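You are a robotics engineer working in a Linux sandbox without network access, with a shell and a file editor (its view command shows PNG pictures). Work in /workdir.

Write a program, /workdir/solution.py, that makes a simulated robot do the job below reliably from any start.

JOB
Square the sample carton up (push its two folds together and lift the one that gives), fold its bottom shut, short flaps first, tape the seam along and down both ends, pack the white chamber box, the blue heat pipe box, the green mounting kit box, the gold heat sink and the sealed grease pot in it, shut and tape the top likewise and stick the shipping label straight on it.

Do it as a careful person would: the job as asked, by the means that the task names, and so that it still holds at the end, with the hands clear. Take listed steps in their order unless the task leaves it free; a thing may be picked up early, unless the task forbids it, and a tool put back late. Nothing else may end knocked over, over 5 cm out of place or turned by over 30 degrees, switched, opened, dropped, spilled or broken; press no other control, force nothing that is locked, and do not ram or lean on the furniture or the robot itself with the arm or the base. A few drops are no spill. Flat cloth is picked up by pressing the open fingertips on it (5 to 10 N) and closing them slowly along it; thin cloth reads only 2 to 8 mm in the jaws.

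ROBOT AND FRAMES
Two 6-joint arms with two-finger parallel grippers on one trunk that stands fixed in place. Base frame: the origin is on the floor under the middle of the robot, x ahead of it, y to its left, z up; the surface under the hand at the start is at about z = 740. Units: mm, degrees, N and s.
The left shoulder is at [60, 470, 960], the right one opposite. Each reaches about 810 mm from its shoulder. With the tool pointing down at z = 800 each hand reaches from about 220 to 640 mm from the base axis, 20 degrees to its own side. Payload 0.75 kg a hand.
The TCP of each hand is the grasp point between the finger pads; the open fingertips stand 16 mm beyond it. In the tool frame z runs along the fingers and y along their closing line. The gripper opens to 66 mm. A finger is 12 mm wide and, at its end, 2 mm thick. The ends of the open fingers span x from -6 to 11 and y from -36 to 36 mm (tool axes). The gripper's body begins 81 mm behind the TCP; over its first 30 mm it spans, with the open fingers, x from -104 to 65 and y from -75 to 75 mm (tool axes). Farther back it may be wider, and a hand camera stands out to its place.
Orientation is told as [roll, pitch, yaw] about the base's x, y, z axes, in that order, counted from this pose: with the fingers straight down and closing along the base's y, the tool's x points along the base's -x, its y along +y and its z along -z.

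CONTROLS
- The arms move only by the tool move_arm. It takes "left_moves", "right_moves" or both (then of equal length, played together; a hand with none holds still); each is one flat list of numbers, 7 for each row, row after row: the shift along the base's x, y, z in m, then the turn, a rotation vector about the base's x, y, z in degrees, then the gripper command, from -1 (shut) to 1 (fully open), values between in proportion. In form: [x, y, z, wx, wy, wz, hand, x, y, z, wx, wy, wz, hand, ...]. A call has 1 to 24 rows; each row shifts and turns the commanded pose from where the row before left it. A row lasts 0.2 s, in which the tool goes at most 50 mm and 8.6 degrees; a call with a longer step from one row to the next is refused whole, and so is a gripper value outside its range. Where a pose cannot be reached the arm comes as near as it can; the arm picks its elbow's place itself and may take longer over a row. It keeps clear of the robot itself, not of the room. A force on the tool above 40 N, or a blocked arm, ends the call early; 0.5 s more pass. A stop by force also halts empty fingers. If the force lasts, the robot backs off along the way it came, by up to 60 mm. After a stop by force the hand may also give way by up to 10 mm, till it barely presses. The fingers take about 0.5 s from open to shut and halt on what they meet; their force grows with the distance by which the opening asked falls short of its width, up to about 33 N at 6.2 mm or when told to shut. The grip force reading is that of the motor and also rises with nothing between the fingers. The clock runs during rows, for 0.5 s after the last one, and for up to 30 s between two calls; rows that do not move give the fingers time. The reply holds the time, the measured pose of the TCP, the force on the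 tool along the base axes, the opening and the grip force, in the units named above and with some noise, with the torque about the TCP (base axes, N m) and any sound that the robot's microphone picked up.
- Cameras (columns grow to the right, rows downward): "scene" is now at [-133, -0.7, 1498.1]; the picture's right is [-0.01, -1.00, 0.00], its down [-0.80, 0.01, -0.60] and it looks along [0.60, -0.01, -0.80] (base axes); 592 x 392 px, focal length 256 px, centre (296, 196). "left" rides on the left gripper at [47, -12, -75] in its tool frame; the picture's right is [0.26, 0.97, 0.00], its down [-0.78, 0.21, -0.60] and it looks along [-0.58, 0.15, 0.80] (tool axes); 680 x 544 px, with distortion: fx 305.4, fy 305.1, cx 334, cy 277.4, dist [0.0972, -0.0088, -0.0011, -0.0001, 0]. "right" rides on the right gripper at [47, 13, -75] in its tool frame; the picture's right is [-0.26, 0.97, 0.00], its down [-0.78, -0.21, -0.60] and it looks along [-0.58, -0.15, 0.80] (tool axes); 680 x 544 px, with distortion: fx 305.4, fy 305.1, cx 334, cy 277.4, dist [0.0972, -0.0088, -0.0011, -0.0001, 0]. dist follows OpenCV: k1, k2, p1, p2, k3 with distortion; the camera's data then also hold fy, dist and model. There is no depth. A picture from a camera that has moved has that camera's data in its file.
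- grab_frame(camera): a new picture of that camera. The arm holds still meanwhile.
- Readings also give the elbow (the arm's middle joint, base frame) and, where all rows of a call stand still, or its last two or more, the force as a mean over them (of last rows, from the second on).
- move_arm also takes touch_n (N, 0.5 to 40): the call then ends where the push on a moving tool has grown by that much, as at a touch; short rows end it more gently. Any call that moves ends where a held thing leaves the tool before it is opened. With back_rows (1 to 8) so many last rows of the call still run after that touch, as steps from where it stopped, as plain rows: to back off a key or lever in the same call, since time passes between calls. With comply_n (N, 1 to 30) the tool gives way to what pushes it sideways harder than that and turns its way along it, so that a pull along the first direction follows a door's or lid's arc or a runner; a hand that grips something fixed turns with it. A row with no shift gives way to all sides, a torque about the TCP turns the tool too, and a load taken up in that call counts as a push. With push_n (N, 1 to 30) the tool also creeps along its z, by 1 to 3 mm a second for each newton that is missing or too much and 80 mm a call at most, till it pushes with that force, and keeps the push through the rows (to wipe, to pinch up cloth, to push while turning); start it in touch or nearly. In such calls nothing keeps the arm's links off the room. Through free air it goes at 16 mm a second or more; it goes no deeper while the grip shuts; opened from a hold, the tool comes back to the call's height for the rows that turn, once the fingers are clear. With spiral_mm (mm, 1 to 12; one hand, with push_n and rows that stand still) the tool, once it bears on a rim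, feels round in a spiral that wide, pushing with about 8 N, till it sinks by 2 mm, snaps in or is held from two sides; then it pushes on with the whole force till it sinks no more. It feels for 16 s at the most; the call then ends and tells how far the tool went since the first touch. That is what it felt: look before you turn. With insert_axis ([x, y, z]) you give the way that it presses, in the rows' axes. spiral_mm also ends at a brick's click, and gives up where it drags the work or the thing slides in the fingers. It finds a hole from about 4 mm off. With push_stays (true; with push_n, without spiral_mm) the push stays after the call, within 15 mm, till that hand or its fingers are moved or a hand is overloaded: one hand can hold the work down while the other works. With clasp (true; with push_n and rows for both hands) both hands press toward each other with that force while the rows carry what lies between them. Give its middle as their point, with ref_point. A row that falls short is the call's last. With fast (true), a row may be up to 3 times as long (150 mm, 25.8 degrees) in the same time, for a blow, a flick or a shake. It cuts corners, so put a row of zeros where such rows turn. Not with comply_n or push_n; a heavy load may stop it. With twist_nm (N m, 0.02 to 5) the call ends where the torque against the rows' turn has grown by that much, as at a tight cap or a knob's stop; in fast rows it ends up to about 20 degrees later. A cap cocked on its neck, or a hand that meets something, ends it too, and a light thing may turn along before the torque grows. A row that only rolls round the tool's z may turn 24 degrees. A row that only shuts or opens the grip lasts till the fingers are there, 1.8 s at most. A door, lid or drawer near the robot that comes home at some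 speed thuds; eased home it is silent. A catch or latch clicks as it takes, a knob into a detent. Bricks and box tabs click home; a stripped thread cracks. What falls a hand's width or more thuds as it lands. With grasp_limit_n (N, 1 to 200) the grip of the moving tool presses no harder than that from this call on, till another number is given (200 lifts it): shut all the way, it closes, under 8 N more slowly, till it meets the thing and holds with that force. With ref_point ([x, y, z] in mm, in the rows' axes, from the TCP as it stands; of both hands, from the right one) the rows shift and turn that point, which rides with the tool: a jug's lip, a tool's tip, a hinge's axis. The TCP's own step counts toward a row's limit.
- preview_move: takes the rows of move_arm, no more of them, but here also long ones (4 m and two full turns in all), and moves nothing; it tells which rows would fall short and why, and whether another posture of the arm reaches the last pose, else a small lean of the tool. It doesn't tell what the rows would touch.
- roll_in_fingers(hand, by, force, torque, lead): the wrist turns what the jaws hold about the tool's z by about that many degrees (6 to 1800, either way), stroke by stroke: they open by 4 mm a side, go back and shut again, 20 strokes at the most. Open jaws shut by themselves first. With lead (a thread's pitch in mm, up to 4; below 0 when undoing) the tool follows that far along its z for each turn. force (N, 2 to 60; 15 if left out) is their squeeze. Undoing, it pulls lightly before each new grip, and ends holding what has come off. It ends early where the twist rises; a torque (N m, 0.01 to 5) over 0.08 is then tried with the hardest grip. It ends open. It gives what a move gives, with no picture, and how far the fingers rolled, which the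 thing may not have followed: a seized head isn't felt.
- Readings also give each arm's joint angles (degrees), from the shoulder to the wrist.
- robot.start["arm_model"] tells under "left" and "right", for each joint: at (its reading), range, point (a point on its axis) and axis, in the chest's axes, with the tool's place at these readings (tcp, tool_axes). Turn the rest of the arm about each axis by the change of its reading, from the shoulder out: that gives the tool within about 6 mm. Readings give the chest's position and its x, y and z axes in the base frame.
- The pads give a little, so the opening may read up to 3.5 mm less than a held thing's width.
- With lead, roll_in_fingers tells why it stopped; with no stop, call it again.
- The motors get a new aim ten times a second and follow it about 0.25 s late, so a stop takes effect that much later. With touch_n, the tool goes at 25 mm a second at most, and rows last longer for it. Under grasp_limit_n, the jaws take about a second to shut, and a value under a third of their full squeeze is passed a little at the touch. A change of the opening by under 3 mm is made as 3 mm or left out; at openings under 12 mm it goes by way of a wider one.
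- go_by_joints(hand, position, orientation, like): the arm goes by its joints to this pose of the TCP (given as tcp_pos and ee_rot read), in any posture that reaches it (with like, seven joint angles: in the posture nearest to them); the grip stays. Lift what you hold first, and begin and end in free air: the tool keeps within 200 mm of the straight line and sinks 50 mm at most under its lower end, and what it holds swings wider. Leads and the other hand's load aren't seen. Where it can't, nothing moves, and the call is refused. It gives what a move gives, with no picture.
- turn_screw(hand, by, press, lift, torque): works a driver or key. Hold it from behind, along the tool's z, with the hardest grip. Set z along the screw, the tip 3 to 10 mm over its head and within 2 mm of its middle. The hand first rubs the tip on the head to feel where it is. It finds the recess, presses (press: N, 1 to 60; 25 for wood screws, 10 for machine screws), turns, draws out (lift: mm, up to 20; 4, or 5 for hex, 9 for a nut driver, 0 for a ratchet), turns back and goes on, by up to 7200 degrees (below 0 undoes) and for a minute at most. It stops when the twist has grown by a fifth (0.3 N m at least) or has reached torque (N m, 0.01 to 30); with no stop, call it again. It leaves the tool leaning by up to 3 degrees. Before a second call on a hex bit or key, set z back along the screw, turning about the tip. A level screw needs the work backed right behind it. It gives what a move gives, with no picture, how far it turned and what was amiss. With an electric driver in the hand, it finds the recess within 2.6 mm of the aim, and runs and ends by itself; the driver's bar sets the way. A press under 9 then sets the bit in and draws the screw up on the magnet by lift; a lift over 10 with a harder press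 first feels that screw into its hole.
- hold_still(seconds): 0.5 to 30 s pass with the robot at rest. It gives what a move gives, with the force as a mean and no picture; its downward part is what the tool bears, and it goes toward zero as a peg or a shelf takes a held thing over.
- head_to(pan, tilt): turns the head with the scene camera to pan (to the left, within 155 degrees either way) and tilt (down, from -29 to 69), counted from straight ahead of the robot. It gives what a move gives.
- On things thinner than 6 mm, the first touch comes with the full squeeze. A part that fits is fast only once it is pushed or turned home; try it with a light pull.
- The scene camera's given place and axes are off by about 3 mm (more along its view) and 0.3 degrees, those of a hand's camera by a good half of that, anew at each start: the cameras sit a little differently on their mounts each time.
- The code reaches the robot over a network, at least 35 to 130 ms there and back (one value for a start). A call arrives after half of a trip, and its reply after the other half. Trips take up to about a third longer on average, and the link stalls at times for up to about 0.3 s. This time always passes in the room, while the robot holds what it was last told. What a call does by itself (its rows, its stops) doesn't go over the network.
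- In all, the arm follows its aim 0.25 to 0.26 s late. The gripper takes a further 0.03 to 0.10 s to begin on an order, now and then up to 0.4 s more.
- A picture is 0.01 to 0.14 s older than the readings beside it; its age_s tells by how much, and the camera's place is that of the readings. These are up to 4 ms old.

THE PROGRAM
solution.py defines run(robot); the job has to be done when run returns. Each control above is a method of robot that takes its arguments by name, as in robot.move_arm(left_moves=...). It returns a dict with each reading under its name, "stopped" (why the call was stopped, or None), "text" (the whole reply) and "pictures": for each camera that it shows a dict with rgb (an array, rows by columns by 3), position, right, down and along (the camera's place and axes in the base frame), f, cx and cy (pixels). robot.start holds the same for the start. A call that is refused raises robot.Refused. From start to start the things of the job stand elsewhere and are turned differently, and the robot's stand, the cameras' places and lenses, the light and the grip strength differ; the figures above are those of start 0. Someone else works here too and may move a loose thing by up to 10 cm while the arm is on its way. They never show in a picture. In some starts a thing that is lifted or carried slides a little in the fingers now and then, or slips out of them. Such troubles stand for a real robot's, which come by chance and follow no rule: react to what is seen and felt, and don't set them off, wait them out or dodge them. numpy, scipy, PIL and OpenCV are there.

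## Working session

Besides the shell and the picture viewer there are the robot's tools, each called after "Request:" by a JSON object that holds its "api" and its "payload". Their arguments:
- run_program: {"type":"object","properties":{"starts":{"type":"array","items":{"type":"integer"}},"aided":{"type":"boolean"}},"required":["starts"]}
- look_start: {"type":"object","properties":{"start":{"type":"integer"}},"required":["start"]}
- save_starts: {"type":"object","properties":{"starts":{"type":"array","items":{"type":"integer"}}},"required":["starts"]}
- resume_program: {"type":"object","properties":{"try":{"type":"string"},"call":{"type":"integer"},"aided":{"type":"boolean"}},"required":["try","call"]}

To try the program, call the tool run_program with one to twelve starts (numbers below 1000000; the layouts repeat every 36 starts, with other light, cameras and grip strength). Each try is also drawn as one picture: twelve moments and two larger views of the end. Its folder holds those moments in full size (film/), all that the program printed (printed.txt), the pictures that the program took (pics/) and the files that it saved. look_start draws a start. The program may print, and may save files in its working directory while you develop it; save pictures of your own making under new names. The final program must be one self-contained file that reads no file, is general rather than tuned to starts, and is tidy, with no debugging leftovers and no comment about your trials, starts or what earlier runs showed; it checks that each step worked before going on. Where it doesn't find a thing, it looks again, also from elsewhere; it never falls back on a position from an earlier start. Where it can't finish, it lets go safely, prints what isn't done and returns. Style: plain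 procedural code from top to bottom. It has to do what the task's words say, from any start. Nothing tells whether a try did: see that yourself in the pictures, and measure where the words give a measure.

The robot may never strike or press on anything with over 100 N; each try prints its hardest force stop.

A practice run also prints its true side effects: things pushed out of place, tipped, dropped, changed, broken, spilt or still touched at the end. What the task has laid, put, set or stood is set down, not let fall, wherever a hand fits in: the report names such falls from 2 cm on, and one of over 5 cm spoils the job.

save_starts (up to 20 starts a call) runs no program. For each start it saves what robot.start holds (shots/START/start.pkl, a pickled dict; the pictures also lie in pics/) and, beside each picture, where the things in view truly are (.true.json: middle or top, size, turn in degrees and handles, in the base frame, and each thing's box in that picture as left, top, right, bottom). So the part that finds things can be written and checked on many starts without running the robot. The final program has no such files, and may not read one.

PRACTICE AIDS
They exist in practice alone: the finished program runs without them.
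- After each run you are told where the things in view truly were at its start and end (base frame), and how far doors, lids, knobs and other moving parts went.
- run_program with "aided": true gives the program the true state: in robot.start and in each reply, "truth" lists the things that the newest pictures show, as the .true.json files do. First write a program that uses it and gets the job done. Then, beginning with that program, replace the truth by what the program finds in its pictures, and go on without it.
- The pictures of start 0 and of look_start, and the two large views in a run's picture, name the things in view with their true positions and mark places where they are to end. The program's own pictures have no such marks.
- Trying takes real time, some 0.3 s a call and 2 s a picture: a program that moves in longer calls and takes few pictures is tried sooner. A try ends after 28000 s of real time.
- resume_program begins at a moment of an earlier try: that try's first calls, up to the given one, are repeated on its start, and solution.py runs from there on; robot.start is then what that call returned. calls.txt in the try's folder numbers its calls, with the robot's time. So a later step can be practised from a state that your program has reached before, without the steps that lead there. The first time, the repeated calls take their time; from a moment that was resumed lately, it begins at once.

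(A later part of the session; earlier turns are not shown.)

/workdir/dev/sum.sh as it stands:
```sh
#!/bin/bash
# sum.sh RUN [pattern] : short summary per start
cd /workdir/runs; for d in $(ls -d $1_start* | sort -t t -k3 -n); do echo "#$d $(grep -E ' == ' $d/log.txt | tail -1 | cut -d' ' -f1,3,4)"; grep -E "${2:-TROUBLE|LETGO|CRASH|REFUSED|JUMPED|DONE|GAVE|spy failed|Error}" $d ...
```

```bash
cd /workdir; cat fin/1_geometry.py fin/3_motion.py fin/4_looking.py fin/9_run.py
```

```text
import re
from itertools import product
import cv2
import numpy as np
from scipy.ndimage import map_coordinates
from scipy.optimize import least_squares
from scipy.spatial.transform import Rotation
HANDS = ('left', 'right')
SIDE = {'left': -1.0, 'right': 1.0}
DOWN = np.diag([-1.0, 1.0, -1.0])
UP = np.array([0.0, 0.0, 1.0])
LIMITS = np.array([[-175, 175], [-104, 70], [2, 178], [-175, 175], [-105, 126], [-175, 175]], float)
TABLE = 740.0
LONG, WIDE, CARD, FLAP = 240.0, 170.0, 3.9, 86.3
HALF = (50.7, 46.8, 50.7, 46.8)
TOP, END = HALF[0] + CARD / 2, (LONG + CARD) / 2
S = {}
class Trouble(Exception):
    """A step did not work."""
def need(condition, complaint):
    if not condition: raise Trouble(complaint)
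def A(*values): return np.array(values, float)
def unit(v): return np.asarray(v, float) / np.linalg.norm(v)
def cos(degrees): return np.cos(np.radians(degrees))
def sin(degrees): return np.sin(np.radians(degrees))
def wrap(angle, period=360): return (angle + period / 2) % period - period / 2
def Rx(a): return A((1, 0, 0), (0, cos(a), -sin(a)), (0, sin(a), cos(a)))
def Ry(a): return A((cos(a), 0, sin(a)), (0, 1, 0), (-sin(a), 0, cos(a)))
def Rz(a): return A((cos(a), -sin(a), 0), (sin(a), cos(a), 0), (0, 0, 1))
def turn_by(vector): return cv2.Rodrigues(np.radians(np.asarray(vector, float)))[0]
def turn_of(R): return np.degrees(Rotation.from_matrix(R).as_rotvec())
def yaw_of(R): return np.degrees(np.arctan2(R[1, 0], R[0, 0]))
def rot_of(rpy): return Rotation.from_euler('xyz', rpy, degrees=True).as_matrix() @ DOWN
def rpy_of(R): return Rotation.from_matrix(R @ DOWN).as_euler('xyz', degrees=True)
def frame(z, y=None, x=None):
    """The axes that have this z, and their y or x as near as can be to the given one."""
    z = unit(z)
    if y is None: y = np.cross(z, x)
    y = unit(y - z * (y @ z))
    return np.column_stack([np.cross(y, z), y, z])
def other(h): return HANDS[h == 'left']
def shoulder(h): return A(60, -470 * SIDE[h], 960)
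def chain(h, q):
    """The tool's place and axes at joint angles q, and a point on each joint's axis with that axis."""
    R1 = Rz(q[0]); R2 = R1 @ Ry(q[1]); R3 = R2 @ Ry(q[2]); R4 = R3 @ Rz(q[3]); R5 = R4 @ Ry(q[4]); R6 = R5 @ Rz(q[5])
    base = shoulder(h); elbow = base + R2 @ A(59.55, 0, 300); wrist = elbow + 300 * R3[:, 2]
    axes = A(R1[:, 2], R2[:, 1], R3[:, 1], R4[:, 2], R5[:, 1], R6[:, 2])
    return wrist + 199.7 * R6[:, 2], R6, A(base, base, elbow, elbow, wrist, wrist), axes
def fk(h, q): return chain(h, q)[:2]
def ik(h, pose, bend=1, margin=1.0):
    """Joint angles for a pose with the wrist bent the given way (1 or -1), or None."""
    p, R = pose[:2]; wrist = p - 199.7 * R[:, 2] - shoulder(h)
    upper, crook = np.hypot(59.55, 300), np.arctan2(59.55, 300)
    c = (wrist @ wrist - upper ** 2 - 300 ** 2) / (600 * upper)
    if abs(c) > 0.995: return None
    elbow = np.arccos(c)
    lift = np.arctan2(np.hypot(*wrist[:2]), wrist[2]) - np.arctan2(300 * np.sin(elbow), upper + 300 * c) - crook
    arm = np.degrees([np.arctan2(wrist[1], wrist[0]), lift, elbow + crook])
    M = (Rz(arm[0]) @ Ry(arm[1] + arm[2])).T @ R
    roll, spin = np.arctan2(bend * M[1, 2], bend * M[0, 2]), np.arctan2(bend * M[2, 1], -bend * M[2, 0])
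    q = np.concatenate([arm, np.degrees([roll, bend * np.arccos(np.clip(M[2, 2], -1, 1)), spin])])
    return q if np.all(q > LIMITS[:, 0] + margin) and np.all(q < LIMITS[:, 1] - margin) else None
def block(low, high): return (A(*low) + A(*high)) / 2, np.eye(3), (A(*high) - A(*low)) / 2
def placed(boxes, p, R): return [(p + R @ middle, R @ axes, half) for middle, axes, half in boxes]
def grown(boxes, by): return [(middle, axes, half + by) for middle, axes, half in boxes]
def corners(half, middle=(0, 0, 0)): return A(*middle) + np.array([(x, y, z) for x in (-1, 1) for y in (-1, 1) for z in (-1, 1)]) * half
def ring(x, y, z, radius): return np.array([(x + radius * cos(t), y + radius * sin(t), z) for t in range(0, 360, 15)])
def box_gap(points, boxes):
    """How far each point lies outside the nearest box. A box is (middle, axes, half sizes)."""
    middle, axes, half = (np.array(v) for v in zip(*boxes))
    d = np.abs((points.reshape(1, -1, 3) - middle[:, None]) @ axes) - half[:, None]
    return (np.linalg.norm(np.maximum(d, 0), axis=-1) + np.minimum(d.max(-1), 0)).min(0).reshape(points.shape[:-1])
def first_hit(boxes, origin, ways):
    """How many lengths each ray goes till it meets a box."""
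    middle, axes, half = (np.array(v) for v in zip(*boxes))
    start = np.einsum('bij,bi->bj', axes, origin - middle)[:, None]; way = ways @ axes; way[np.abs(way) < 1e-9] = 1e-9
    one, two = (-half[:, None] - start) / way, (half[:, None] - start) / way
    enter, leave = np.minimum(one, two).max(2), np.maximum(one, two).min(2)
    return np.where((enter <= leave) & (enter > 0), enter, np.inf).min(0)
def carton_boards(angle, lower=0, long=(0, 0), short=(0, 0)):
    """Walls and flaps as boxes, with x along the first long wall and z along the tube.

    angle is that between the walls; lower, long and short tell how far the flaps at -z and at +z are folded in.
    """
    u = A(cos(angle), sin(angle), 0); x = A(1, 0, 0); lift = A(0, CARD * max(0.0, u[0]) / 2, 0); boards = []
    walls = ((x, -u * WIDE / 2 - lift, LONG, long[0]), (u, x * LONG / 2 - lift, WIDE, short[0]), (-x, u * WIDE / 2 + lift, LONG, long[1]), (-u, -x * LONG / 2 + lift, WIDE, short[1]))
    for (along, middle, length, upper), half in zip(walls, HALF):
        inward = np.cross(UP, along)
        boards.append((middle, np.column_stack([along, inward, UP]), A(length / 2 + CARD / 2 * (angle > 30), CARD / 2, half)))
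        for end, fold in ((-UP, lower), (UP, upper)):
            out = end * cos(fold) + inward * sin(fold)
            boards.append((middle + end * half + out * FLAP / 2, np.column_stack([along, np.cross(out, along), out]), A(length / 2 - CARD, CARD / 2, FLAP / 2)))
    return boards
def lying(x, y, yaw, angle=2):
    """A carton is (middle, axes, angle between its walls). This one lies on a long wall, its bottom towards the robot."""
    return A(x, y, TABLE + CARD / 2 * (1 + max(0, cos(angle))) + WIDE / 2 * sin(angle)), Rz(yaw) @ Rx(90), angle
def standing(x, y, yaw, angle=90, up=0):
    """The carton on the edges of its top flaps."""
    return A(x, y, TABLE + FLAP + HALF[0] + up), Rz(yaw), angle
def upright(x, y, yaw, angle=90):
    """The carton on its taped bottom."""
    return A(x, y, TABLE + TOP), Rz(yaw), angle
def shape(carton, long=(0, 0), short=(0, 0)):
    on_bottom = carton[1][2, 2] > 0.9 and carton[0][2] < TABLE + FLAP
    return placed(carton_boards(carton[2], 90 * on_bottom, long, short), *carton[:2])
PARKED = {h: A(SIDE[h] * 20, -25, 115, 0, 75, SIDE[h] * 20) for h in HANDS}
HAND_BALLS = A(*[(x, y, -96, 19) for x in (-11, 11) for y in (-62, -31, 0, 31, 62)], (-86, 0, -113, 27), (-60, 0, -112, 22), (-35, 0, -112, 20), (47, -10, -90, 21), (47, 10, -90, 21), (0, 0, -130, 37), (0, 0, -165, 37), (0, 0, -200, 37))
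FINGER_BALLS = A((2.5, 2, 10, 6.5), (2.5, 4, -2, 8), (2.5, 6, -16, 10), (2.5, 8, -34, 13), (2.5, 12, -57, 18))
ROOM = {'table': [block((-400, -900, 600), (1400, 900, TABLE))], 'robot': [block((-420, -640, 700), (177, 640, 833)), block((-300, -60, 800), (-110, 60, 1600))]}
def mirrored(h): return A(SIDE[h], 1, 1, SIDE[h], 1, SIDE[h])
def read_joints(h): return np.delete(A(*S['reply'][h + '_joint angles']), 2) * mirrored(h)
def joints(h): return read_joints(h) + S['offset'][h]
def width(h): return float(S['reply'][h + '_width'])
def goal(h): return fk(h, S['goal'][h])
def lag(h):
    """How far the hand is from where it was sent."""
    read = A(*S['reply'][h + '_tcp_pos'])
    return read + fk(h, joints(h))[0] - fk(h, read_joints(h))[0] - goal(h)[0]
def carry(h, middle=A(0, 0, 0), kg=0, balls=np.zeros((0, 4))):
    """Notes what a hand holds, in the tool's frame; with only h, that it is empty."""
    S['load'][h], S['held'][h] = (middle, kg), balls
def aim_for(h, q, way):
    """The pose to command so that the soft joints come to rest at q after turning the given way."""
    p, R, at, axes = chain(h, q); base, elbow, wrist = at[::2]; torque = np.zeros(6); load, kg = S['load'][h]
    masses = ((2, (base + elbow) / 2, 0.8), (3, elbow + 0.35 * (wrist - elbow), 0.32), (4, elbow + 0.85 * (wrist - elbow), 0.42), (6, p - R @ A(-10, 0, 125), 0.85), (6, p + R @ load, kg))
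    for n, middle, mass in masses: torque[:n] += (np.cross((middle - at[:n]) / 1000, -9.81 * mass * UP) * axes[:n]).sum(1)
    sag = A(0, 0.177, 0.05, 0.17, 0.5, 0) * torque; friction = A(0.22, 0.68 + 0.074 * abs(torque[1]), 0.52, 0.3, 0.3, 0.22)
    p, R = fk(h, q - S['offset'][h] - sag + way * friction)
    return p + S['trim'][h], R
def take_stock(h):
    """After a stop the command lies about where the arm is."""
    S['goal'][h], S['way'][h], S['trim'][h] = joints(h), np.zeros(6), np.zeros(3)
    S['aim'][h] = aim_for(h, S['goal'][h], 0); S['unsure'].add(h)
def jump(h, q):
    """Goes by the joints, also into the wrist's other posture, and so knows the command exactly."""
    S['trim'][h] = np.zeros(3); way = np.sign(q - S['goal'][h]); p, R = aim_for(h, q, way)
    like = np.insert((q - S['offset'][h]) * mirrored(h), 2, 0)
    S['reply'] = S['robot'].go_by_joints(hand=h, position=p.tolist(), orientation=rpy_of(R).tolist(), like=like.tolist())
    S['goal'][h], S['way'][h], S['aim'][h] = q, way, (p, R); S['unsure'].discard(h)
    if S['reply']['stopped']: take_stock(h); raise Trouble(S['reply']['stopped'])
def send(paths, pace):
    """Plays paths of (joint angles, jaw opening), at most pace mm a row. Tells at which entry it was stopped, or None."""
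    rows = {h: [] for h in paths}; entry = []
    for i in range(max(len(path) for path in paths.values())):
        steps = {}
        for h, path in paths.items():
            q, jaw = path[min(i, len(path) - 1)]; change = q - S['goal'][h]
            S['way'][h] = np.where(np.abs(change) > 0.03, np.sign(change), S['way'][h]); S['goal'][h] = q
            if jaw is not None: S['jaw'][h] = jaw
            old, new = S['aim'][h], aim_for(h, q, S['way'][h]); S['aim'][h] = new
            steps[h] = new[0] - old[0], turn_of(new[1] @ old[1].T)
        parts = int(max(max(np.linalg.norm(shift) / pace, np.linalg.norm(turn) / min(8.55, pace / 2.5)) for shift, turn in steps.values())) + 1
        for h, (shift, turn) in steps.items(): rows[h] += [[*shift / parts / 1000, *turn / parts, np.clip(S['jaw'][h] / 33 - 1, -1, 1)]] * parts
        entry += [i] * parts
    for first in range(0, len(entry), 24):
        S['reply'] = S['robot'].move_arm(**{h + '_moves': [float(v) for row in rows[h][first:first + 24] for v in row] for h in rows})
        S['sounds'] += re.findall(r'\b(rip|snap)\b', S['reply']['text'])
        if S['reply']['stopped'] or 'out of reach' in S['reply']['text']:
            for h in HANDS if 'other arm' in S['reply']['text'] else paths: take_stock(h)
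            row = re.search(r'row (\d+)', S['reply']['stopped'] or '')
            return entry[min(first + (int(row[1]) - 1 if row else 23), len(entry) - 1)]
    return None
def play(paths, pace=49.5):
    """Plays the paths; after a stop, which the joints' friction alone can cause, it goes on once more, slowly."""
    stop = send(paths, pace)
    if stop is not None and not ('left the tool' in S['reply']['text'] and any(len(S['held'][h]) for h in paths)):
        stop = send({h: path[min(stop, len(path) - 1):] for h, path in paths.items()}, min(pace, 9))
    need(stop is None, S['reply']['stopped'] or 'a pose was out of reach')
def solve(h, pose):
    q = ik(h, pose, np.sign(S['goal'][h][4]))
    need(q is not None, f'the {h} hand cannot reach {np.round(pose[0])}')
    return q
def track(pace=49.5, **ways):
    """Leads the hands through their poses. A pose is (place, axes, jaw opening or None)."""
    paths = {h: [(solve(h, pose), pose[2]) for pose in poses] for h, poses in ways.items()}
    for h, path in paths.items():
        need(np.abs(np.diff([S['goal'][h]] + [q for q, _ in path], axis=0)).max() < 50, f'the {h} wrist would have to turn over')
    play(paths, pace)
def line(a, b, n): return [(a[0] + (b[0] - a[0]) * t, turn_by(turn_of(b[1] @ a[1].T) * t) @ a[1], b[2]) for t in np.arange(1, n + 1) / n]
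def rows_for(a, b, step): return int(max(np.linalg.norm(b[0] - a[0]) / step, np.linalg.norm(turn_of(b[1] @ a[1].T)) / min(8, step / 3))) + 1
def dense(poses, step=30): return poses[:1] + [pose for a, b in zip(poses, poses[1:]) for pose in line(a, b, rows_for(a, b, step))]
def go(step=40, wait=0, **goals):
    """Leads the hands straight to their poses."""
    n = max(rows_for(goal(h), pose, step) for h, pose in goals.items())
    track(**{h: line(goal(h), pose, n) + [pose] * wait for h, pose in goals.items()})
def jaws(wait=4, **openings): play({h: [(S['goal'][h], opening)] * wait for h, opening in openings.items()})
def rest(seconds): S['reply'] = S['robot'].hold_still(seconds=seconds)
def settle(*hands):
    """In free air: trims the command by most of what the hand has missed its goal by."""
    for h in hands: S['trim'][h] = np.clip(S['trim'][h] - 0.8 * lag(h), -8, 8)
def shifted(pose, by, jaw=None): return pose[0] + by, pose[1], pose[2] if jaw is None and len(pose) > 2 else jaw
def backed(pose, by, jaw=None): return shifted(pose, -by * pose[1][:, 2], jaw)
def at_tip(tip, R, jaw, x=2.5, y=0):
    """The pose that puts the point (x, y) of the fingertips' end at tip."""
    return tip - R @ A(x, y, 16), R, jaw
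def leaning(out, tilt):
    """The axes of a hand that points down and leans towards out, its wide side uppermost."""
    return frame(-out * sin(tilt) - UP * cos(tilt), x=out - 0.1 * UP)
def pressing(h, tip, bearing=False, spin=0):
    """The pose that puts the shut fingers' end on tip; bearing, it lies as much deeper as the arm gives under a light press."""
    inward = (shoulder(h) - tip) * A(1, 1, 0); far = np.linalg.norm(inward); depth = bearing * (1.5 + (far / 220) ** 2)
    return at_tip(tip - depth * UP, leaning(unit(inward), np.interp(far, (250, 450, 600, 760), (-10, 5, 22, 50))) @ Rz(spin), 0, 8)
def touch(**poses):
    """Lowers the hands from just above their poses till they meet something. Tells for each how far above its pose that is."""
    height = dict.fromkeys(poses, 8); free = list(poses)
    go(step=7, wait=1, **{h: shifted(poses[h], height[h] * UP) for h in free}); loose = {h: min(lag(h)[2], 2) for h in poses}
    for _ in range(8):
        for h in free: height[h] -= 3
        go(wait=1, **{h: shifted(poses[h], height[h] * UP) for h in free}); free = [h for h in free if lag(h)[2] < loose[h] + 2]
        if not free: return {h: height[h] + lag(h)[2] for h in poses}
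    raise Trouble('the fingers met nothing')
def land(depth, *hands):
    """Lowers the hands, by depth at most, till what they hold stands on something. Tells how far they were sent."""
    def borne(): return np.mean([lag(h)[2] + S['reply'][h + '_force'][2] / 4 for h in hands])
    start = {h: goal(h) for h in hands}; loose = borne(); down = 0
< truncated lines 216-234 >
...if name not in but for box in boxes]
def clearance(h, Q, boxes, jaw=None, fingers=True):
    middles, radii = balls(h, Q, jaw, fingers)
    return (box_gap(middles, boxes) - radii).min(1)
def route(h, end, beside, jaw):
    """Corners of a short way by the joints that keeps clear of all things and of the other arm at the angles beside."""
    start = S['goal'][h]; boxes = obstacles(); rival = balls(other(h), beside); dice = np.random.default_rng(1); weight = A(1, 1.2, 0.8, 0.4, 0.5, 0.3)
    def gaps(Q): return np.minimum(clearance(h, Q, boxes, jaw), arms_gap(balls(h, Q, jaw), rival) - 10)
    tight = np.minimum(gaps([start, end]) - 2, 25)
    def free(a, b):
        Q = np.linspace(a, b, int(np.abs(b - a) @ weight / 2.5) + 3)
        wanted = np.minimum(*(np.minimum(25, gap + 0.8 * np.abs(Q - q) @ weight) for gap, q in zip(tight, (start, end))))
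        return np.all(gaps(Q) >= wanted)
    if free(start, end): return [start, end]
    trees = [[[start]], [[end]]]
    for n in range(900):
        mine, theirs = trees[n % 2], trees[1 - n % 2]; root = mine[dice.integers(len(mine)) if n > 60 else 0]
        stray = A(SIDE[h] * -8, -22, 0, 0, 0, 0) + dice.normal(size=6) * A(16, 14, 20, 18, 18, 18)
        via = root[-1] + (theirs[0][0] - root[-1]) * dice.uniform(0, 0.7) * (n % 6 < 4) + min(1, 0.25 + n / 80) * stray * (1 if n % 6 < 4 else 0.3)
        via = np.clip(via, (-120, -70, 30, -170, -100, -170), (120, 65, 150, 170, 118, 170)); via[4] = np.sign(root[-1][4]) * max(22, abs(via[4]))
        if not free(root[-1], via): continue
        mine.append(root + [via])
        for mate in sorted(theirs, key=lambda way: np.abs(way[-1] - via) @ weight + 30 * len(way))[:3]:
            if free(via, mate[-1]): return (mine[-1] + mate[::-1])[::-1 if n % 2 else 1]
    raise Trouble(f'the {h} hand finds no free way')
def route_path(h, end, jaw, beside):
    """The route as a path whose entries are about one row apart."""
    stops = route(h, end, beside, max(S['jaw'][h], jaw or 0)); path = []; S['trim'][h] = np.zeros(3)
    for a, b in zip(stops, stops[1:]):
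        poses = [fk(h, q) for q in np.linspace(a, b, 7)]
        rows = max(max(np.linalg.norm(u[0] - v[0]) / 45, np.linalg.norm(turn_of(u[1] @ v[1].T)) / 7.8) for u, v in zip(poses, poses[1:]))
        path += [(q, jaw) for q in np.linspace(a, b, int(max(6 * rows, np.abs(b - a).max() / 12)) + 2)[1:]]
    return path + path[-1:]
def travel(pace=49.5, **goals):
    """Brings the hands through free air to their goals, given as (joint angles, jaw opening)."""
    if len(goals) == 2 and all(q[4] * S['goal'][h][4] > 0 for h, (q, _) in goals.items()):
        paths = {h: route_path(h, *goals[h], PARKED[other(h)]) for h in HANDS}; rows = range(max(len(path) for path in paths.values()))
        gap = arms_gap(*(balls(h, [path[min(i, len(path) - 1)][0] for i in rows]) for h, path in paths.items()))
        if gap.min() >= min(30, gap[0] - 2, gap[-1] - 2): return play(paths, pace)
    for h in sorted(goals, key=lambda h: -arms_gap(balls(h, goals[h][0]), balls(other(h), S['goal'][other(h)]))[0]):
        path = route_path(h, *goals[h], S['goal'][other(h)]); bend = A(*[q[4] for q, _ in path]) * np.sign(S['goal'][h][4])
        if bend[-1] < 0:
            first, last = np.argmax(bend < 10), np.argmax(bend < max(-12, bend[-1] + 0.01))
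            if first: play({h: path[:first]}, pace)
            jump(h, path[last][0]); path = path[last:]
        play({h: path}, pace)
def park(*hands):
    away = [h for h in hands if np.abs(S['goal'][h] - PARKED[h]).max() > 4]
    if away: travel(**{h: (PARKED[h], None if len(S['held'][h]) else 66) for h in away})
    for h in sorted(S['unsure'].intersection(hands)): jump(h, PARKED[h])
def plan(h, poses):
    """Joint angles for all poses, in one posture of the wrist, and how many degrees of room they leave."""
    best = (None, -9)
    for bend in (1, -1):
        Q = [ik(h, pose, bend) for pose in poses]
        if any(q is None for q in Q) or np.abs(np.diff(Q, axis=0)).max(initial=0) > 90: continue
        Q = np.array(Q); room = min((Q - LIMITS[:, 0]).min(), (LIMITS[:, 1] - Q).min(), np.abs(Q[:, 4]).min() - 8, Q[:, 2].min() - 25)
        if best[1] < min(room, 3): best = Q, room
    return best
def reach(**ways):
    """Brings each hand to the first of its poses, in a posture of the wrist that suits all of them."""
    plans = {h: plan(h, poses)[0] for h, poses in ways.items()}
    for h, Q in plans.items(): need(Q is not None, f'the {h} hand cannot follow its way from {np.round(ways[h][0][0])}')
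    travel(**{h: (Q[0], ways[h][0][2]) for h, Q in plans.items()}); settle(*ways)
LOOKOUTS = (('left', (290, 350, 1060), (270, 340)), ('left', (450, 380, 1060), (490, 380)), ('left', (470, 130, 1060), (560, 100)), ('right', (470, -110, 1060), (580, -80)), ('right', (450, -370, 1060), (500, -400)), ('left', (320, 190, 1040), (290, 160)), ('left', (260, 450, 1000), (250, 460)), ('right', (350, -200, 1040), (350, -180)))
def corrected(cam, offset, fix):
    """The camera at its true place, given the joints' offsets and the error of its mount."""
    p, R = cam['told']
    if cam['name'] in HANDS:
        tool, axes = fk(cam['name'], cam['q'] + offset); p, R = tool + axes @ cam['mount'][0], axes @ cam['mount'][1]
    return dict(cam, p=p + R @ fix[:3], R=R @ turn_by(fix[3:]))
def look(name):
    """A new picture, with the boxes of what hides the table in it."""
    cam = camera_of(S['robot'].grab_frame(camera=name)['pictures'][name])
    cam.update(name=name, told=(cam['p'], cam['R']), blind=grown(ROOM['robot'][:1], 6))
    cam['blind'] += [(cam['p'] + (middle - cam['p']) / 3, R, (half + 4) / 3) for middle, R, half in S['things']['leaflet']]
    for h in HANDS:
        if h == name:
            cam['q'] = read_joints(h); p, R = fk(h, cam['q']); cam['mount'] = R.T @ (cam['p'] - p), R.T @ cam['R']
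            finger = [(A(2.5, width(h) / 2 + y, z), A(x, y + 1, half)) for x, y, z, half in ((8, 4, 6, 11), (10, 8, -18, 13), (14, 13, -46, 15), (18, 18, -72, 11))]
            cam['blind'] += placed([(middle * A(1, side, 1), np.eye(3), half) for middle, half in finger for side in (-1, 1)], *fk(h, joints(h)))
        else:
            middles, radii = balls(h, joints(h)); cam['blind'] += [(middle, np.eye(3), np.full(3, 0.9 * radius)) for middle, radius in zip(middles[0], radii)]
    return corrected(cam, S['offset'].get(name), S['fix'][name])
def view_joints(h, eye, target, roll=0):
    """Joint angles that put the hand's camera near eye, with the target in the clear part of its picture, or None."""
    for _ in range(14):
        z = unit(target - eye); q = ik(h, (eye + 75 * z, frame(z, x=A(-1, 0, 0))), margin=0)
        if q is not None:
            q[5] = roll; R = fk(h, q)[1] @ Ry(20); q = ik(h, (eye - R @ A(47, 0, -75), R), margin=4)
        if q is not None and q[2] > 40 and q[4] > 15 and clearance(h, q, obstacles(), 66)[0] > 25: return q
        eye = eye + 15 * unit(shoulder(h) - eye) * A(1, 1, 0)
    return None
def view(h, eye, target, roll=0):
    """A list with the hand's picture of the target, or an empty one if it cannot get there."""
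    q = view_joints(h, A(*eye), A(*target), roll)
    if q is None: return []
    park(other(h)); travel(**{h: (q, 66)}); jaws(wait=1, **{h: 66})
    return [look(h)]
def overview():
    """The scene camera's picture with both hands out of its way."""
    park(*HANDS)
    return look('scene')
def calibrate(scene, flat):
    """Finds the joints' offsets and the errors of the cameras' mounts from many pictures of the flat carton."""
    middle = A(flat[0], flat[1], TABLE); cams = [scene]
    for h in HANDS:
        for x, y, z, roll in ((-20, -130, 340, 10), (-130, -110, 300, 70), (-20, -300, 260, 120), (110, -200, 290, -10), (-40, -220, 340, -80)):
            cams += view(h, np.clip(middle + A(x, y * SIDE[h], z), (270, -900, 0), (560, 900, 2000)), middle, roll * SIDE[h])
    def parts(x): return {'left': x[3:9], 'right': x[9:15]}, {'left': x[15:21], 'right': x[21:27], 'scene': x[27:33]}
    def world(x):
        offset, fix = parts(x)
        return [corrected(cam, offset.get(cam['name']), fix[cam['name']] + slack) for cam, slack in zip(cams, x[33:].reshape(-1, 6))], shape(lying(*x[:3]))
    spread = A(10, 10, 2, *[0.5, 0.5, 0.5, 1.5, 1.5, 1.5] * 2, *[0.6, 0.6, 1, 0.08, 0.08, 0.08] * 2, 3, 3, 5, 0.3, 0.3, 0.3, *[1, 1, 1, 0.12, 0.12, 0.12] * len(cams))
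    x, share = fit_outline(world, np.append(flat, 0 * spread[3:]), spread, [45, 30, 20, 10, 5, 3, 3, 2, 2], gap=10)
    need(share > 0.5, 'the cameras do not agree on the flat carton')
    offset, S['fix'] = parts(x)
    for h in HANDS: S['goal'][h] = S['goal'][h] + offset[h] - S['offset'][h]
    S['offset'] = offset; note_carton(lying(*x[:3]))
def note(name, place):
    S['places'][name] = A(*place); S['things'][name] = [solid(name, *place)]
def forget(name):
    S['places'].pop(name, None); S['things'].pop(name, None)
def note_carton(carton, long=(0, 0), short=(0, 0)):
    S['carton'] = carton; S['things']['carton'] = shape(carton, long, short)
def screens(name):
    """What else stands on the table, made high enough that nothing is sought on top of it."""
    low = [(middle, R, half + A(3, 3, 14)) for thing in S['places'] if thing != name for middle, R, half in S['things'][thing]]
    return low + grown(S['things']['carton'], 3) + [(S['carton'][0], Rz(yaw_of(S['carton'][1])), A(200, 134, 32))] * int(S['carton'][2] < 10)
def seek(names, cams, least=0):
    """Finds things anywhere on the table, with more and more pictures; the first few lookouts are always used."""
    missing = list(names)
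    for name in names: forget(name)
    for n, (h, eye, target) in enumerate(LOOKOUTS):
        cams = cams + view(h, eye, (*target, TABLE))
        for name in list(missing) if n + 1 >= least else ():
            place, score = locate(cams, name, screens(name))
            if score > {'white': 0.85, 'pot': 0.85, 'gun': 0.45}.get(name, 0.6): note(name, place); missing.remove(name)
        if not missing: return
    raise Trouble('not found: ' + ', '.join(missing))
def close_look(h, name):
    """Measures a thing anew with the hand that hovers over it; if it is not there any more it is forgotten."""
    place, score = locate([look(h)], name, screens(name), S['places'][name], 36)
    if score < {'gun': 0.18, 'label': 0.3}.get(name, 0.4): forget(name); raise Trouble(f'the {name} is not where it was')
    note(name, place)
def see_carton(posture, long=0, short=0, near=None):
    """Looks where the carton is now and how far its long flaps are folded, which it tells."""
    near = A(*S['carton'][0][:2], yaw_of(S['carton'][1])) if near is None else near
    angles = (2, 20, 40, 60, 90, 110) if posture is lying else (90,)
    for pan in (0, 8, -8, 0):
        if pan != S['pan']: S['reply'] = S['robot'].head_to(pan=pan, tilt=52); S['pan'] = pan
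        scene = overview(); x, share = max((find_carton(scene, posture, near, angles, fold, short) for fold in np.atleast_1d(long)), key=lambda fit: fit[1])
        if share > 0.55: break
    need(share > 0.55, 'the carton does not look as it should')
    note_carton(posture(*x[:3], max(x[3], 2)), x[4:], (short, short))
    return x[4:]
def survey():
    """Sets the cameras right and finds everything on the table."""
    scene = overview(); S['things']['leaflet'] = find_leaflet(scene); flat = find_flat(scene)
    for pan in (12, -12):
        if flat is None: S['reply'] = S['robot'].head_to(pan=pan, tilt=58); S['pan'] = pan; scene = look('scene'); flat = find_flat(scene)
    need(flat is not None, 'the flat carton was not found')
    note_carton(lying(*flat)); calibrate(scene, flat); before = S['carton'][0]; see_carton(lying)
    need(np.linalg.norm(S['carton'][0] - before) < 6, 'the carton was moved while the cameras were set')
    scene = look('scene'); S['things']['leaflet'] = find_leaflet(scene); S['near edge'], S['left edge'] = find_table(scene)
    seek(('gun', 'label', 'blue', 'green', 'white', 'gold', 'pot'), [scene], least=5)
    S['gun home'] = S['places']['gun']; x = max(345, S['near edge'] + 105)
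    y = np.clip(S['places']['gun'][1] + 370, -120, 40); S['flat at'] = A(x + 5, y, -90); S['fold at'] = A(x + 5, max(y, 0), -90)
    S['tape at'] = A(x, -50, -25); S['pack at'] = A(x - 5, 10, -25)
def begin(robot):
    S.update(robot=robot, reply=robot.start, things={'leaflet': []}, places={}, packed=[], unsure=set(), doubted=set(), aloft=False, pan=0, sounds=[])
    S.update({key: {} for key in ('aim', 'goal', 'way', 'trim', 'load', 'held')}); S['gun held'] = S['way back'] = None
    S.update(offset={h: np.zeros(6) for h in HANDS}, fix={name: np.zeros(6) for name in HANDS + ('scene',)}, jaw={h: 66.0 for h in HANDS})
    for h in HANDS: carry(h); take_stock(h)
    S['reply'] = robot.head_to(pan=0, tilt=52)
def let_go():
    """Sets down whatever the hands still hold, opens them and draws them clear."""
    if S['gun held'] is not None and width('right') > 15:
        for h in ('right', 'left'): draw_back(h, 40 * UP)
        park('left'); put_gun()
    if S['way back'] and width(S['way back'][0]) > 15:
        h, way = S['way back']; draw_back(h, 60 * UP); travel(**{h: (solve(h, way[0]), 0)}); set_down(h, way, 66)
    if S['aloft']: land(min(goal(h)[0][2] for h in HANDS) - TABLE - 60, *HANDS)
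    S['aloft'] = False; S['gun held'] = S['way back'] = None
    for h in HANDS:
        carry(h); jaws(**{h: min(66, max(S['jaw'][h], width(h) + 14))})
    for h in HANDS: draw_back(h, 15 * UP - 45 * goal(h)[1][:, 2])
    park(*HANDS)
def draw_back(h, by):
    if np.abs(S['goal'][h] - PARKED[h]).max() > 4 and ik(h, shifted(goal(h), by), np.sign(S['goal'][h][4])) is not None: go(step=12, **{h: shifted(goal(h), by)})
STEPS = ((survey, 3, 'finding the things'), (clear_table, 6, 'clearing the table'), (square_up, 6, 'squaring the carton up'), (stand_up, 2, 'standing it bottom upward'), (fold_short, 2, 'folding the short bottom flaps'), (steer, 3, 'turning it for the tape'), (fold_long, 2, 'folding the long bottom flaps'), (tape_bottom, 3, 'taping the bottom'), (turn_over, 2, 'turning the carton over'), (fold_out, 2, 'opening its top'), (pack, 8, 'packing the goods'), (shut_top, 2, 'shutting the top'), (tape_top, 3, 'taping the top'), (stick_label, 2, 'sticking the label on'))
def succeeds(step, tries):
    """Does a step; after a failure it lets go and begins it anew."""
    for _ in range(tries):
        try:
            step(); return True
        except (Trouble, S['robot'].Refused) as trouble: print(f'{step.__name__}: {trouble}')
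        try: let_go()
        except (Trouble, S['robot'].Refused) as trouble: print(f'letting go: {trouble}')
    return False
def run(robot):
    begin(robot)
    for n, (step, tries, _) in enumerate(STEPS):
        if not succeeds(step, tries):
            print('Not done: ' + '; '.join(words for _, _, words in STEPS[n:]) + '.'); return
    park(*HANDS); print('The carton is packed, taped and labelled.')
```

```bash
cd /workdir; cat dev/wrap.py; cat dev/gl.py; N=12 dev/sum.sh 036
```

```text
# ---- development wrapper ----
import pickle, time, glob
cv2.setNumThreads(1)
CALLS = []; LOG = open('log.txt', 'w'); T = {}; SEEN = {}; D = {'call0': 0}
FULL = {'white': 'white chamber box', 'blue': 'blue heat pipe box', 'green': 'green mounting kit box', 'gold': 'gold heat sink', 'pot': 'sealed grease pot', 'label': 'shipping label', 'gun': 'red tape gun', 'stuck label': 'shipping label'}
def fmt(v):
    if isinstance(v, (np.ndarray, list, tuple)): return '[' + ' '.join(fmt(x) for x in v) + ']'
    if isinstance(v, (float, np.floating)): return f'{v:.2f}'.rstrip('0').rstrip('.') if abs(v) < 3 else f'{v:.0f}'
    return str(v)
def log(*a): print(len(CALLS) + D['call0'], *[fmt(v) for v in a], file=LOG, flush=True)
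def ints(v): return np.round(v).astype(int)
def caller(): return '<'.join([f.name for f in traceback.extract_stack() if f.name not in ('call', 'caller', 'send', 'play', 'track', 'go', 'succeeds', 'run', '<module>', 'run_all', 'step', 'spied', '<lambda>')][:-4:-1])
class Spy:
    def __init__(s, robot): s.r = robot; s.start = robot.start; s.Refused = robot.Refused
    def __getattr__(s, name):
        def call(**kw):
            try: r = getattr(s.r, name)(**kw)
            except s.Refused as e: log('REFUSED', name, str(e)[:200], caller()); raise
            for t in r.get('truth', []):
                n = t['name']; old = T.get(n)
                if old and n in FULL.values() and n != FULL['gun'] and n != FULL['label'] and not any(len(S['held'][h]) or S['jaw'][h] < 5 for h in HANDS) and np.linalg.norm(A(*old['centre']) - t['centre']) > 12 and SEEN[n] == len(CALLS) - 1: log('JUMPED', n, old['centre'], t['centre'], caller())
                T[n] = t; SEEN[n] = len(CALLS)
            CALLS.append((name, kw, {k: v for k, v in r.items() if k not in ('pictures',)}, pickle.loads(pickle.dumps({k: S.get(k) for k in ('aim', 'goal', 'offset', 'fix', 'gun held', 'carton')})), caller()))
            if r['stopped']: log('STOP', r['stopped'][:75], caller())
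            extra = [l for l in r['text'].splitlines() if not any(l.startswith(k) for k in ('time_s', 'left_', 'right_', 'chest', 'head pan', 'left joints', 'right joints', 'taken', 'stops so far'))]
            if extra and not r['stopped'] and not all(set(l.replace(',', '').split()) <= {'heard:', 'rip'} for l in extra): log('TEXT', ' | '.join(extra)[:160], caller())
            return r
        return call
def live(n): return T[n] if SEEN.get(n) == len(CALLS) - 1 else None
def spy(name, after):
    f = globals()[name]
    def spied(*a, **k):
        r = f(*a, **k)
        try: after(r, *a, **k)
        except Exception as e: log('spy failed', name, repr(e))
        return r
    globals()[name] = spied
def flaps(end): return [T.get(f'sample carton {w} {end} flap', {}).get('now') for w in ('front', 'back', 'left', 'right')]
def carton_error():
    c = live('sample carton'); p, R, angle = S['carton']
    if not c: return ''
    return fmt(ints(p + R @ carton_boards(angle)[0][0] - c['centre'] if R[2, 2] < 0.5 else min((p + s * R[:, 1] * WIDE / 2 - c['centre'] for s in (-1, 1)), key=np.linalg.norm))) + f" {wrap(yaw_of(R) - c['yaw'], 180):.0f}"
def after_locate(r, cams, name, hide, near=None, *a):
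    t = T.get(FULL[name]); period = 360 if name in ('gun', 'label') else 180
    if near is not None or r[1] > 0.5: log('see' if near is not None else 'seek', name, len(cams), ints(r[0]), r[1], *(['err', ints([*(r[0][:2] - t['centre'][:2]), wrap(r[0][2] - t['yaw'], period)])] if t else []))
spy('locate', after_locate)
spy('find_carton', lambda r, *a: r[1] > 0.55 or log('fit', ints(r[0]), r[1]) if not D.update(share=r[1]) else 0)
spy('see_carton', lambda r, *a, **k: log('carton', ints([*S['carton'][0][:2], yaw_of(S['carton'][1]), S['carton'][2]]), ints(r), D['share'], 'err', carton_error(), flaps('top' if S['carton'][0][2] < 800 and S['carton'][1][2, 2] > 0.5 else 'bottom') if T else ''))
spy('calibrate', lambda r, *a: log('cal', S['offset']['left'].round(1), S['offset']['right'].round(1), 'err', carton_error()))
spy('find_held_gun', lambda r, *a: log('held', r[0].round(1), r[1], width('right'), gun_error(r[0])))
def gun_error(x):
    g = live(FULL['gun'])
    if not g: return ''
    p, R = fk('right', joints('right')); d = p + R @ gun_in_tool(x)[0] - g['centre']
    return 'err(e a z) ' + fmt(ints(S['carton'][1].T @ d))
spy('tape_shows', lambda r, *a: D.setdefault('tape', []).append(int(100 * r)))
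spy('tape_gaps', lambda r, *a: log('tape', D.pop('tape'), r))
def after_put(r, name, h, turn, lean, target, carton=None):
    t = T.get(FULL[name]); log('put', name, h, lean, ints(target[0]), *(['err', ints(t['centre'] - target[0]), ints(wrap(t['yaw'] - yaw_of(target[1]), 180)), t['tilt']] if t and live(FULL[name]) else []))
spy('move_good', after_put)
spy('touch', lambda r, **k: log('touch', [round(float(v), 1) for v in r.values()]))
spy('lay_tape', lambda r: log('laid', ''.join(s[0] for s in S['sounds']), width('right')) or S['sounds'].__delitem__(slice(0, -1)))
spy('land', lambda r, *a: log('land', r, [lag(h)[2] for h in a[1:]], [S['reply'][h + '_force'][2] for h in a[1:]]))
spy('strayed', lambda r, *a: r and log('STRAYED', sorted(S['doubted'])))
spy('draw_nearer', lambda r, name: log('drew', name, T.get(FULL[name], {}).get('centre')))
spy('label_plan', lambda r: log('label plan', ints(r[0][0]), ints(yaw_of(r[0][1])), ints(r[3]), ints(r[4])))
def checkpoint(name):
    n = len(CALLS) + D['call0']; pickle.dump(({k: v for k, v in S.items() if k != 'robot'}, n, T), open(f'ck_{name}.pkl', 'wb')); pickle.dump(CALLS, open('calls.pkl', 'wb'))
    log('==', name, float(S['reply']['time_s']), f'cpu {time.process_time():.0f}')
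def succeeds(step, tries):
    checkpoint(step.__name__)
    for _ in range(min(tries, TRIES)):
        try:
            step(); return True
        except (Trouble, S['robot'].Refused) as trouble: log('TROUBLE', trouble, '@', '<'.join(f.name for f in traceback.extract_tb(trouble.__traceback__)[::-1] if f.name not in ('need', 'spied', 'succeeds')))
        try: let_go()
        except (Trouble, S['robot'].Refused) as trouble: log('LETGO', trouble)
    return False
def run(robot):
    watchdog(WATCH); robot = Spy(robot); first = 0
    try:
        if RESUME:
            state, D['call0'], truth = pickle.load(open(f'/workdir/runs/{RESUME[0]}/ck_{RESUME[1]}.pkl', 'rb')); S.update({'doubted': set()}); S.update(state, robot=robot); T.update(truth); SEEN.update({n: -9 for n in T}); first = [s[0].__name__ for s in STEPS].index(RESUME[1])
        else: begin(robot)
        for step, tries, _ in STEPS[first:]:
            if not succeeds(step, tries): return log('GAVE UP')
            if step.__name__ == LAST: return checkpoint('last')
        park(*HANDS); log('DONE', float(S['reply']['time_s']), f'cpu {time.process_time():.0f}')
    except Exception: log('CRASH', traceback.format_exc()[-900:])
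    finally: pickle.dump(CALLS, open('calls.pkl', 'wb'))
"""gl.py run first last [call0]: roller in the carton's frame, commanded / believed / true; twist about the tool's z"""
exec(open('/workdir/dev/fv.py').read())
C=calls(sys.argv[1]); o=int(sys.argv[4]) if len(sys.argv)>4 else 0
def I(v): return str(np.round(v).astype(int).tolist()).replace(',','')
for i in range(int(sys.argv[2])-o,min(len(C),int(sys.argv[3])-o)+1):
    name,kw,r,st,who=C[i-1]
    if name!='move_arm' or 'right_moves' not in kw or st['gun held'] is None: continue
    T={t['name']:t for t in r.get('truth',[])}; g=T.get('red tape gun'); c=T.get('sample carton'); cp,cR,_=st['carton']; m,G=gun_in_tool(st['gun held'])
    def roller(q): p,R=fk('right',q); return cR.T@(p+R@(m+G@ROLLER)-cp)-A(0,0,TOP),np.degrees(np.arctan2(*(cR.T@R@G@A(-1,0,0))[[2,0]]*A(1,-1)))
    q=jo(r,'right')+st['offset']['right']; a,ra=roller(st['goal']['right']); b,rb=roller(q); s=''
    if g:
        u=cR.T@(A(*g['handles'][0])-g['centre']); rise=np.degrees(np.arctan2(u[2],-u[0]))+10.8; Gt=A((0,1,0),(0,0,-1),(-1,0,0))@Rz(90-rise)
        cc=min((A(*c['centre'])+k*86*cR[:,1] for k in (-1,1)),key=lambda v:np.linalg.norm(v-cp)) if c else cp; s=f"true {I(cR.T@(A(*g['centre'])-cc)+Gt@ROLLER-A(0,1.5*u[1],TOP))} {rise:.0f} piv {-np.degrees(u[1]/94):.0f} y{wrap(g['yaw']-yaw_of(cR),180):.0f} t{g['tilt']} c{I((cR.T@(cc-cp))[:2])}"
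    if np.abs(b[1])>60: continue
    tw=fk('right',jo(r,'right'))[1][:,2]@r['right_ft_torque']
    print(i+o,'cmd',I(a),f'{ra:.0f}','bel',I(b),f'{rb:.0f}',s,f'T {tw:.2f}',r['right_width'],' '.join(l[6:] for l in r['text'].splitlines() if l.startswith('heard')))
#036_start0 501 stick_label 1002
80 TROUBLE the fingers met something @ move_good<set_aside<clear_table
426 TROUBLE tape is lacking on the near end @ tape_seam<tape_top
534 DONE 1094 cpu 57
#036_start1 201 tape_bottom 367
260 TROUBLE tape is lacking on the far end @ tape_seam<tape_bottom
318 TROUBLE tape is lacking on the far end @ tape_seam<tape_bottom
321 GAVE UP
#036_start7 420 stick_label 800
64 TROUBLE row 4 (left hand): the held thing left the tool; the commanded pose is now the measured one @ play<track<move_good<set_aside<clear_table
452 DONE 883 cpu 52
#036_start8 57 clear_table 86
60 JUMPED white chamber box [329 368 754] [315 436 754] move_good<set_aside<clear_table
61 JUMPED white chamber box [315 436 754] [309 465 754] move_good<set_aside<clear_table
63 TROUBLE the grip missed the white thing @ move_good<set_aside<clear_table
92 TROUBLE row 5 (left hand): the held thing left the tool; the commanded pose is now the measured one @ play<track<move_good<set_aside<clear_table
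97 GAVE UP
#036_start10 448 stick_label 918
393 TROUBLE tape is lacking on the near end and the top @ tape_seam<tape_top
481 DONE 1008 cpu 55
#036_start12 183 tape_bottom 335
238 TROUBLE the roller did not find the end of the carton @ roll_until<down_near_end<lay_tape<tape_seam<tape_bottom
280 TROUBLE the left hand cannot reach [428.  34. 972.] @ solve<track<go<lay_tape<tape_seam<tape_bottom
295 GAVE UP
#036_start13 140 tape_bottom 265
201 TROUBLE tape is lacking on the near end and the top @ tape_seam<tape_bottom
271 TROUBLE tape is lacking on the near end and the top @ tape_seam<tape_bottom
275 GAVE UP
#036_start14 490 stick_label 932
103 TROUBLE the gold is not where it was @ close_look<move_good<set_aside<clear_table
245 TROUBLE the roller did not find the end of the carton @ roll_until<down_near_end<lay_tape<tape_seam<tape_bottom
523 DONE 1020 cpu 57
#036_start17 424 stick_label 830
456 DONE 917 cpu 49
#036_start20 459 stick_label 926
388 TROUBLE tape is lacking on the near end @ tape_seam<tape_top
492 DONE 1018 cpu 53
#036_start27 232 pack 470
234 TROUBLE the white thing has been moved @ move_good<pack
240 TROUBLE the white thing has been moved @ move_good<pack
244 GAVE UP
#036_start31 329 tape_top 655
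377 TROUBLE the roller did not find the end of the carton @ roll_until<down_near_end<lay_tape<tape_seam<tape_top
447 TROUBLE tape is lacking on the top @ tape_seam<tape_top
451 GAVE UP
```

```bash
cd /workdir; cat dev/t14.py; python3 dev/t14.py 'runs/036_start*' | cut -c1-230
```

```text
exec(open('/workdir/dev/fv.py').read())
"""per stroke: far wall and near wall force/lateral"""
for pat in sys.argv[1:]:
  for run in sorted(glob.glob(f'/workdir/runs/{pat}'),key=lambda s:int(s.split('t')[-1])):
    C=calls(run.split('/')[-1]); out=[]; free=0
    for i,(name,kw,r,st,who) in enumerate(C):
        if name!='move_arm' or 'right_moves' not in kw or st['gun held'] is None or not who.startswith('roll'): continue
        T={t['name']:t for t in r.get('truth',[])}; g=T.get('red tape gun'); c=T.get('sample carton'); cp,cR,_=st['carton']
        if not g: continue
        u=cR.T@(A(*g['handles'][0])-g['centre']); rise=np.degrees(np.arctan2(u[2],-u[0]))+10.8; Gt=A((0,1,0),(0,0,-1),(-1,0,0))@Rz(90-rise)
        cc=min((A(*c['centre'])+k*86*cR[:,1] for k in (-1,1)),key=lambda v:np.linalg.norm(v-cp)) if c else cp
        p=cR.T@(A(*g['centre'])-cc)+Gt@ROLLER-A(0,1.5*u[1],TOP); tw=fk('right',jo(r,'right'))[1][:,2]@r['right_ft_torque']; n=len(kw['right_moves'])//7
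        rip='R' if 'rip' in r['text'].split('heard')[-1] and 'heard' in r['text'] else '-'
        if p[0]>150 and p[2]<-50: free=tw; seen=set(); out.append(f'\n  {i+1} y{p[1]:.0f}')
        elif n>=5 and p[0]>125 and rise>98 and 'far' not in seen: seen.add('far'); out.append(f'FAR F{(free-tw)/(0.2*sin(rise+10)):.1f}{rip} y{p[1]:.0f}')
        elif 70<p[0]<110 and 'top' not in seen: seen.add('top'); out.append(f'TOP y{p[1]:.0f}')
        elif who.startswith('roll<along') and p[0]<-90 and 'end' not in seen: seen.add('end'); out.append(f'END T{tw:.1f} y{p[1]:.0f}')
        elif who.startswith('roll<down') and n>=6 and p[2]<-35 and 'near' not in seen: seen.add('near'); out.append(f'NEAR F{(tw-0.3*cos(rise+10))/(0.2*sin(rise+10)):.1f}{rip} y{p[1]:.0f} z{p[2]:.0f}')
    if out: print(run[-11:].strip('/'),*out[1:] if 0 else [o.replace('\n ',' ||') for o in out])
```

```bash
cd /workdir; grep -hE " held | tape \[| laid " runs/036_start{1,12,13,31,17,20,10}/log.txt | cut -c1-150; grep -n "def find_held_gun" -A16 fin/2_vision.py; grep -n "def gun_in_tool" -A6 fin/2_vision.py
```

```text
211 held [-54 -6 -1.7 -0.5] 0.11 22 err(e a z) [3 -8 -1]
247 laid rsrrrrrrrrrs 22
260 tape [40 40 40 40 41 40 40 39 38 39 39 42 9 -2 31 28 28 26] [the far end]
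274 held [-51 -6 -7 -0.6] 0.39 22 err(e a z) [2 -6 -2]
305 laid s 22
318 tape [40 40 40 40 41 40 40 38 39 38 39 41 10 -1 31 28 28 25] [the far end]
193 held [-46 -12 4 -8] 0.74 22 err(e a z) [7 -11 -3]
263 held [-53 -7 2 0.5] 0.07 22 err(e a z) [4 2 -2]
150 held [-56 -2.8 -8 -0.4] 0.19 22 err(e a z) [10 1 -1]
188 laid rrs 26
201 tape [0 0 0 0 0 -1 0 0 0 0 0 41 33 32 33 0 0 0] [the near end the top]
215 held [-52 -4 -9 -0.9] 0.51 22 err(e a z) [10 1 -2]
258 laid srrsrrrrrrs 26
271 tape [43 42 43 42 43 42 43 43 40 0 0 42 34 33 34 41 37 4] [the near end the top]
158 held [-62 -13 -8 -1.6] 0.18 22 err(e a z) [11 -4 1]
195 laid rrrrrrrrrrrrs 22
208 tape [41 40 40 40 41 41 41 41 41 41 41 46 21 21 19 40 39 37] []
339 held [-61 -16 -2.5 -2] 0.13 21 err(e a z) [11 -5 2]
401 held [-60 -13 -8 -1] 0.13 22 err(e a z) [12 -5 2]
434 laid srrrrrsrrrrrrrrsrrrs 23
447 tape [0 0 0 1 40 40 40 40 40 40 40 45 20 18 21 30 31 31] [the top]
199 held [-54 -5 -3 0.2] 0.12 22 err(e a z) [3 -2 -1]
239 laid rrrrrrrrrrs 23
252 tape [41 40 40 41 42 43 43 42 42 42 41 44 38 36 38 39 37 35] []
375 held [-56 -7 -9 -0.6] 0.34 22 err(e a z) [4 -3 -2]
411 laid srrrrrrrrrrrrs 22
424 tape [41 41 41 41 41 42 42 42 42 42 42 44 32 32 33 29 27 20] []
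161 held [-55 -11 -1.1 -1.9] 0.13 22 err(e a z) [6 -4 0]
205 laid rrrrrrrrrrs 25
219 tape [41 40 41 41 41 42 42 41 42 42 41 50 33 35 38 39 37 33] []
338 held [-51 -7 -5 -0.4] 0.42 22 err(e a z) [1 1 -1]
375 laid srsrrrrrrrrrs 22
388 tape [39 40 41 41 42 41 41 41 42 41 41 45 31 30 33 -1 0 20] [the near end]
402 held [-56 -10 -5 -1.7] 0.16 22 err(e a z) [5 -3 0]
446 laid srrsrrrrrrrrrrrs 23
459 tape [41 40 40 40 41 41 41 41 42 42 43 45 31 30 32 25 24 21] []
177 held [-54 -5 -6 1] 0.12 22 err(e a z) [-3 -2 -2]
213 laid rrrrrrrrrrs 24
226 tape [41 40 41 41 41 41 42 42 42 41 42 48 22 24 25 43 41 40] []
350 held [-52 -5 -4 0.7] 0.12 22 err(e a z) [-3 -2 -1]
380 laid srsrrs 22
393 tape [0 0 0 0 0 0 0 0 -1 0 0 44 21 21 25 -2 -2 21] [the near end the top]
407 held [-53 -6 -6 0.6] 0.2 22 err(e a z) [-2 -3 -2]
435 laid srsrrrrrrrrrrs 23
448 tape [39 39 39 39 40 40 40 40 40 41 40 45 22 21 26 33 32 30] []
206:def find_held_gun(cam, guess):
207-    """Fits gun_in_tool so that handle and roll fill their red and orange in the hand's picture. Also tells the mean miss."""
208-    r, g, b = cv2.GaussianBlur(cam['rgb'], (0, 0), 1.5).transpose(2, 0, 1); rows, columns = np.indices(r.shape)
209-    tail = (rows > 350) & (columns > 290) & (columns < 450); head = (rows < 340) & (columns < 400)
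210-    def patch(mask):
211-        if not mask.any(): return mask
212-        _, labels, stats, _ = cv2.connectedComponentsWithStats(cv2.morphologyEx((mask & (r > 0.55 * np.median(r[mask]))).astype(np.uint8), cv2.MORPH_OPEN, np.ones((9, 9))))
213-        return labels == 1 + np.append(stats[1:, cv2.CC_STAT_AREA], 0).argmax()
214-    def border(mask, beside): return mask & (cv2.dilate(beside.astype(np.uint8), np.ones((7, 7))) > 0) & (rows % 3 == 0) & (columns % 3 == 0)
215-    red, orange = patch(tail & (r > 2.2 * np.maximum(g, b) + 12)), patch(head & (r > 3 * b + 15) & (g > 0.42 * r))
216-    groups = (border(red, ~red), border(orange, ~orange), border(~red & (rows > 400), red) | border(~orange & (rows > 170), orange))
217-    if min(mask.sum() for mask in groups) < 10: return A(*guess), 99.0
218-    eye, axes = cam['mount']; depths = np.geomspace(25, 260, 110)[:, None, None]
219-    samples = [eye + depths * rays(dict(cam, R=axes), np.argwhere(mask)[:, ::-1]) for mask in groups]
220-    def gaps(points, x):
221-        middle, R = gun_in_tool(x); p = (points - middle) @ R
222-        handle = box_gap(p, [(A(-89.5, -17, 0), np.eye(3), A(60.5, 6.5, 12))]) - 4
202:def gun_in_tool(x):
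203-    """The gun's middle and axes in the tool's frame, from the gripped point's x and z and the gun's pitch and twist."""
204-    R = Rx(180) @ Ry(x[2]) @ Rz(x[3])
205-    return -R @ A(x[0], -17, x[1]), R
206-def find_held_gun(cam, guess):
207-    """Fits gun_in_tool so that handle and roll fill their red and orange in the hand's picture. Also tells the mean miss."""
208-    r, g, b = cv2.GaussianBlur(cam['rgb'], (0, 0), 1.5).transpose(2, 0, 1); rows, columns = np.indices(r.shape)
```

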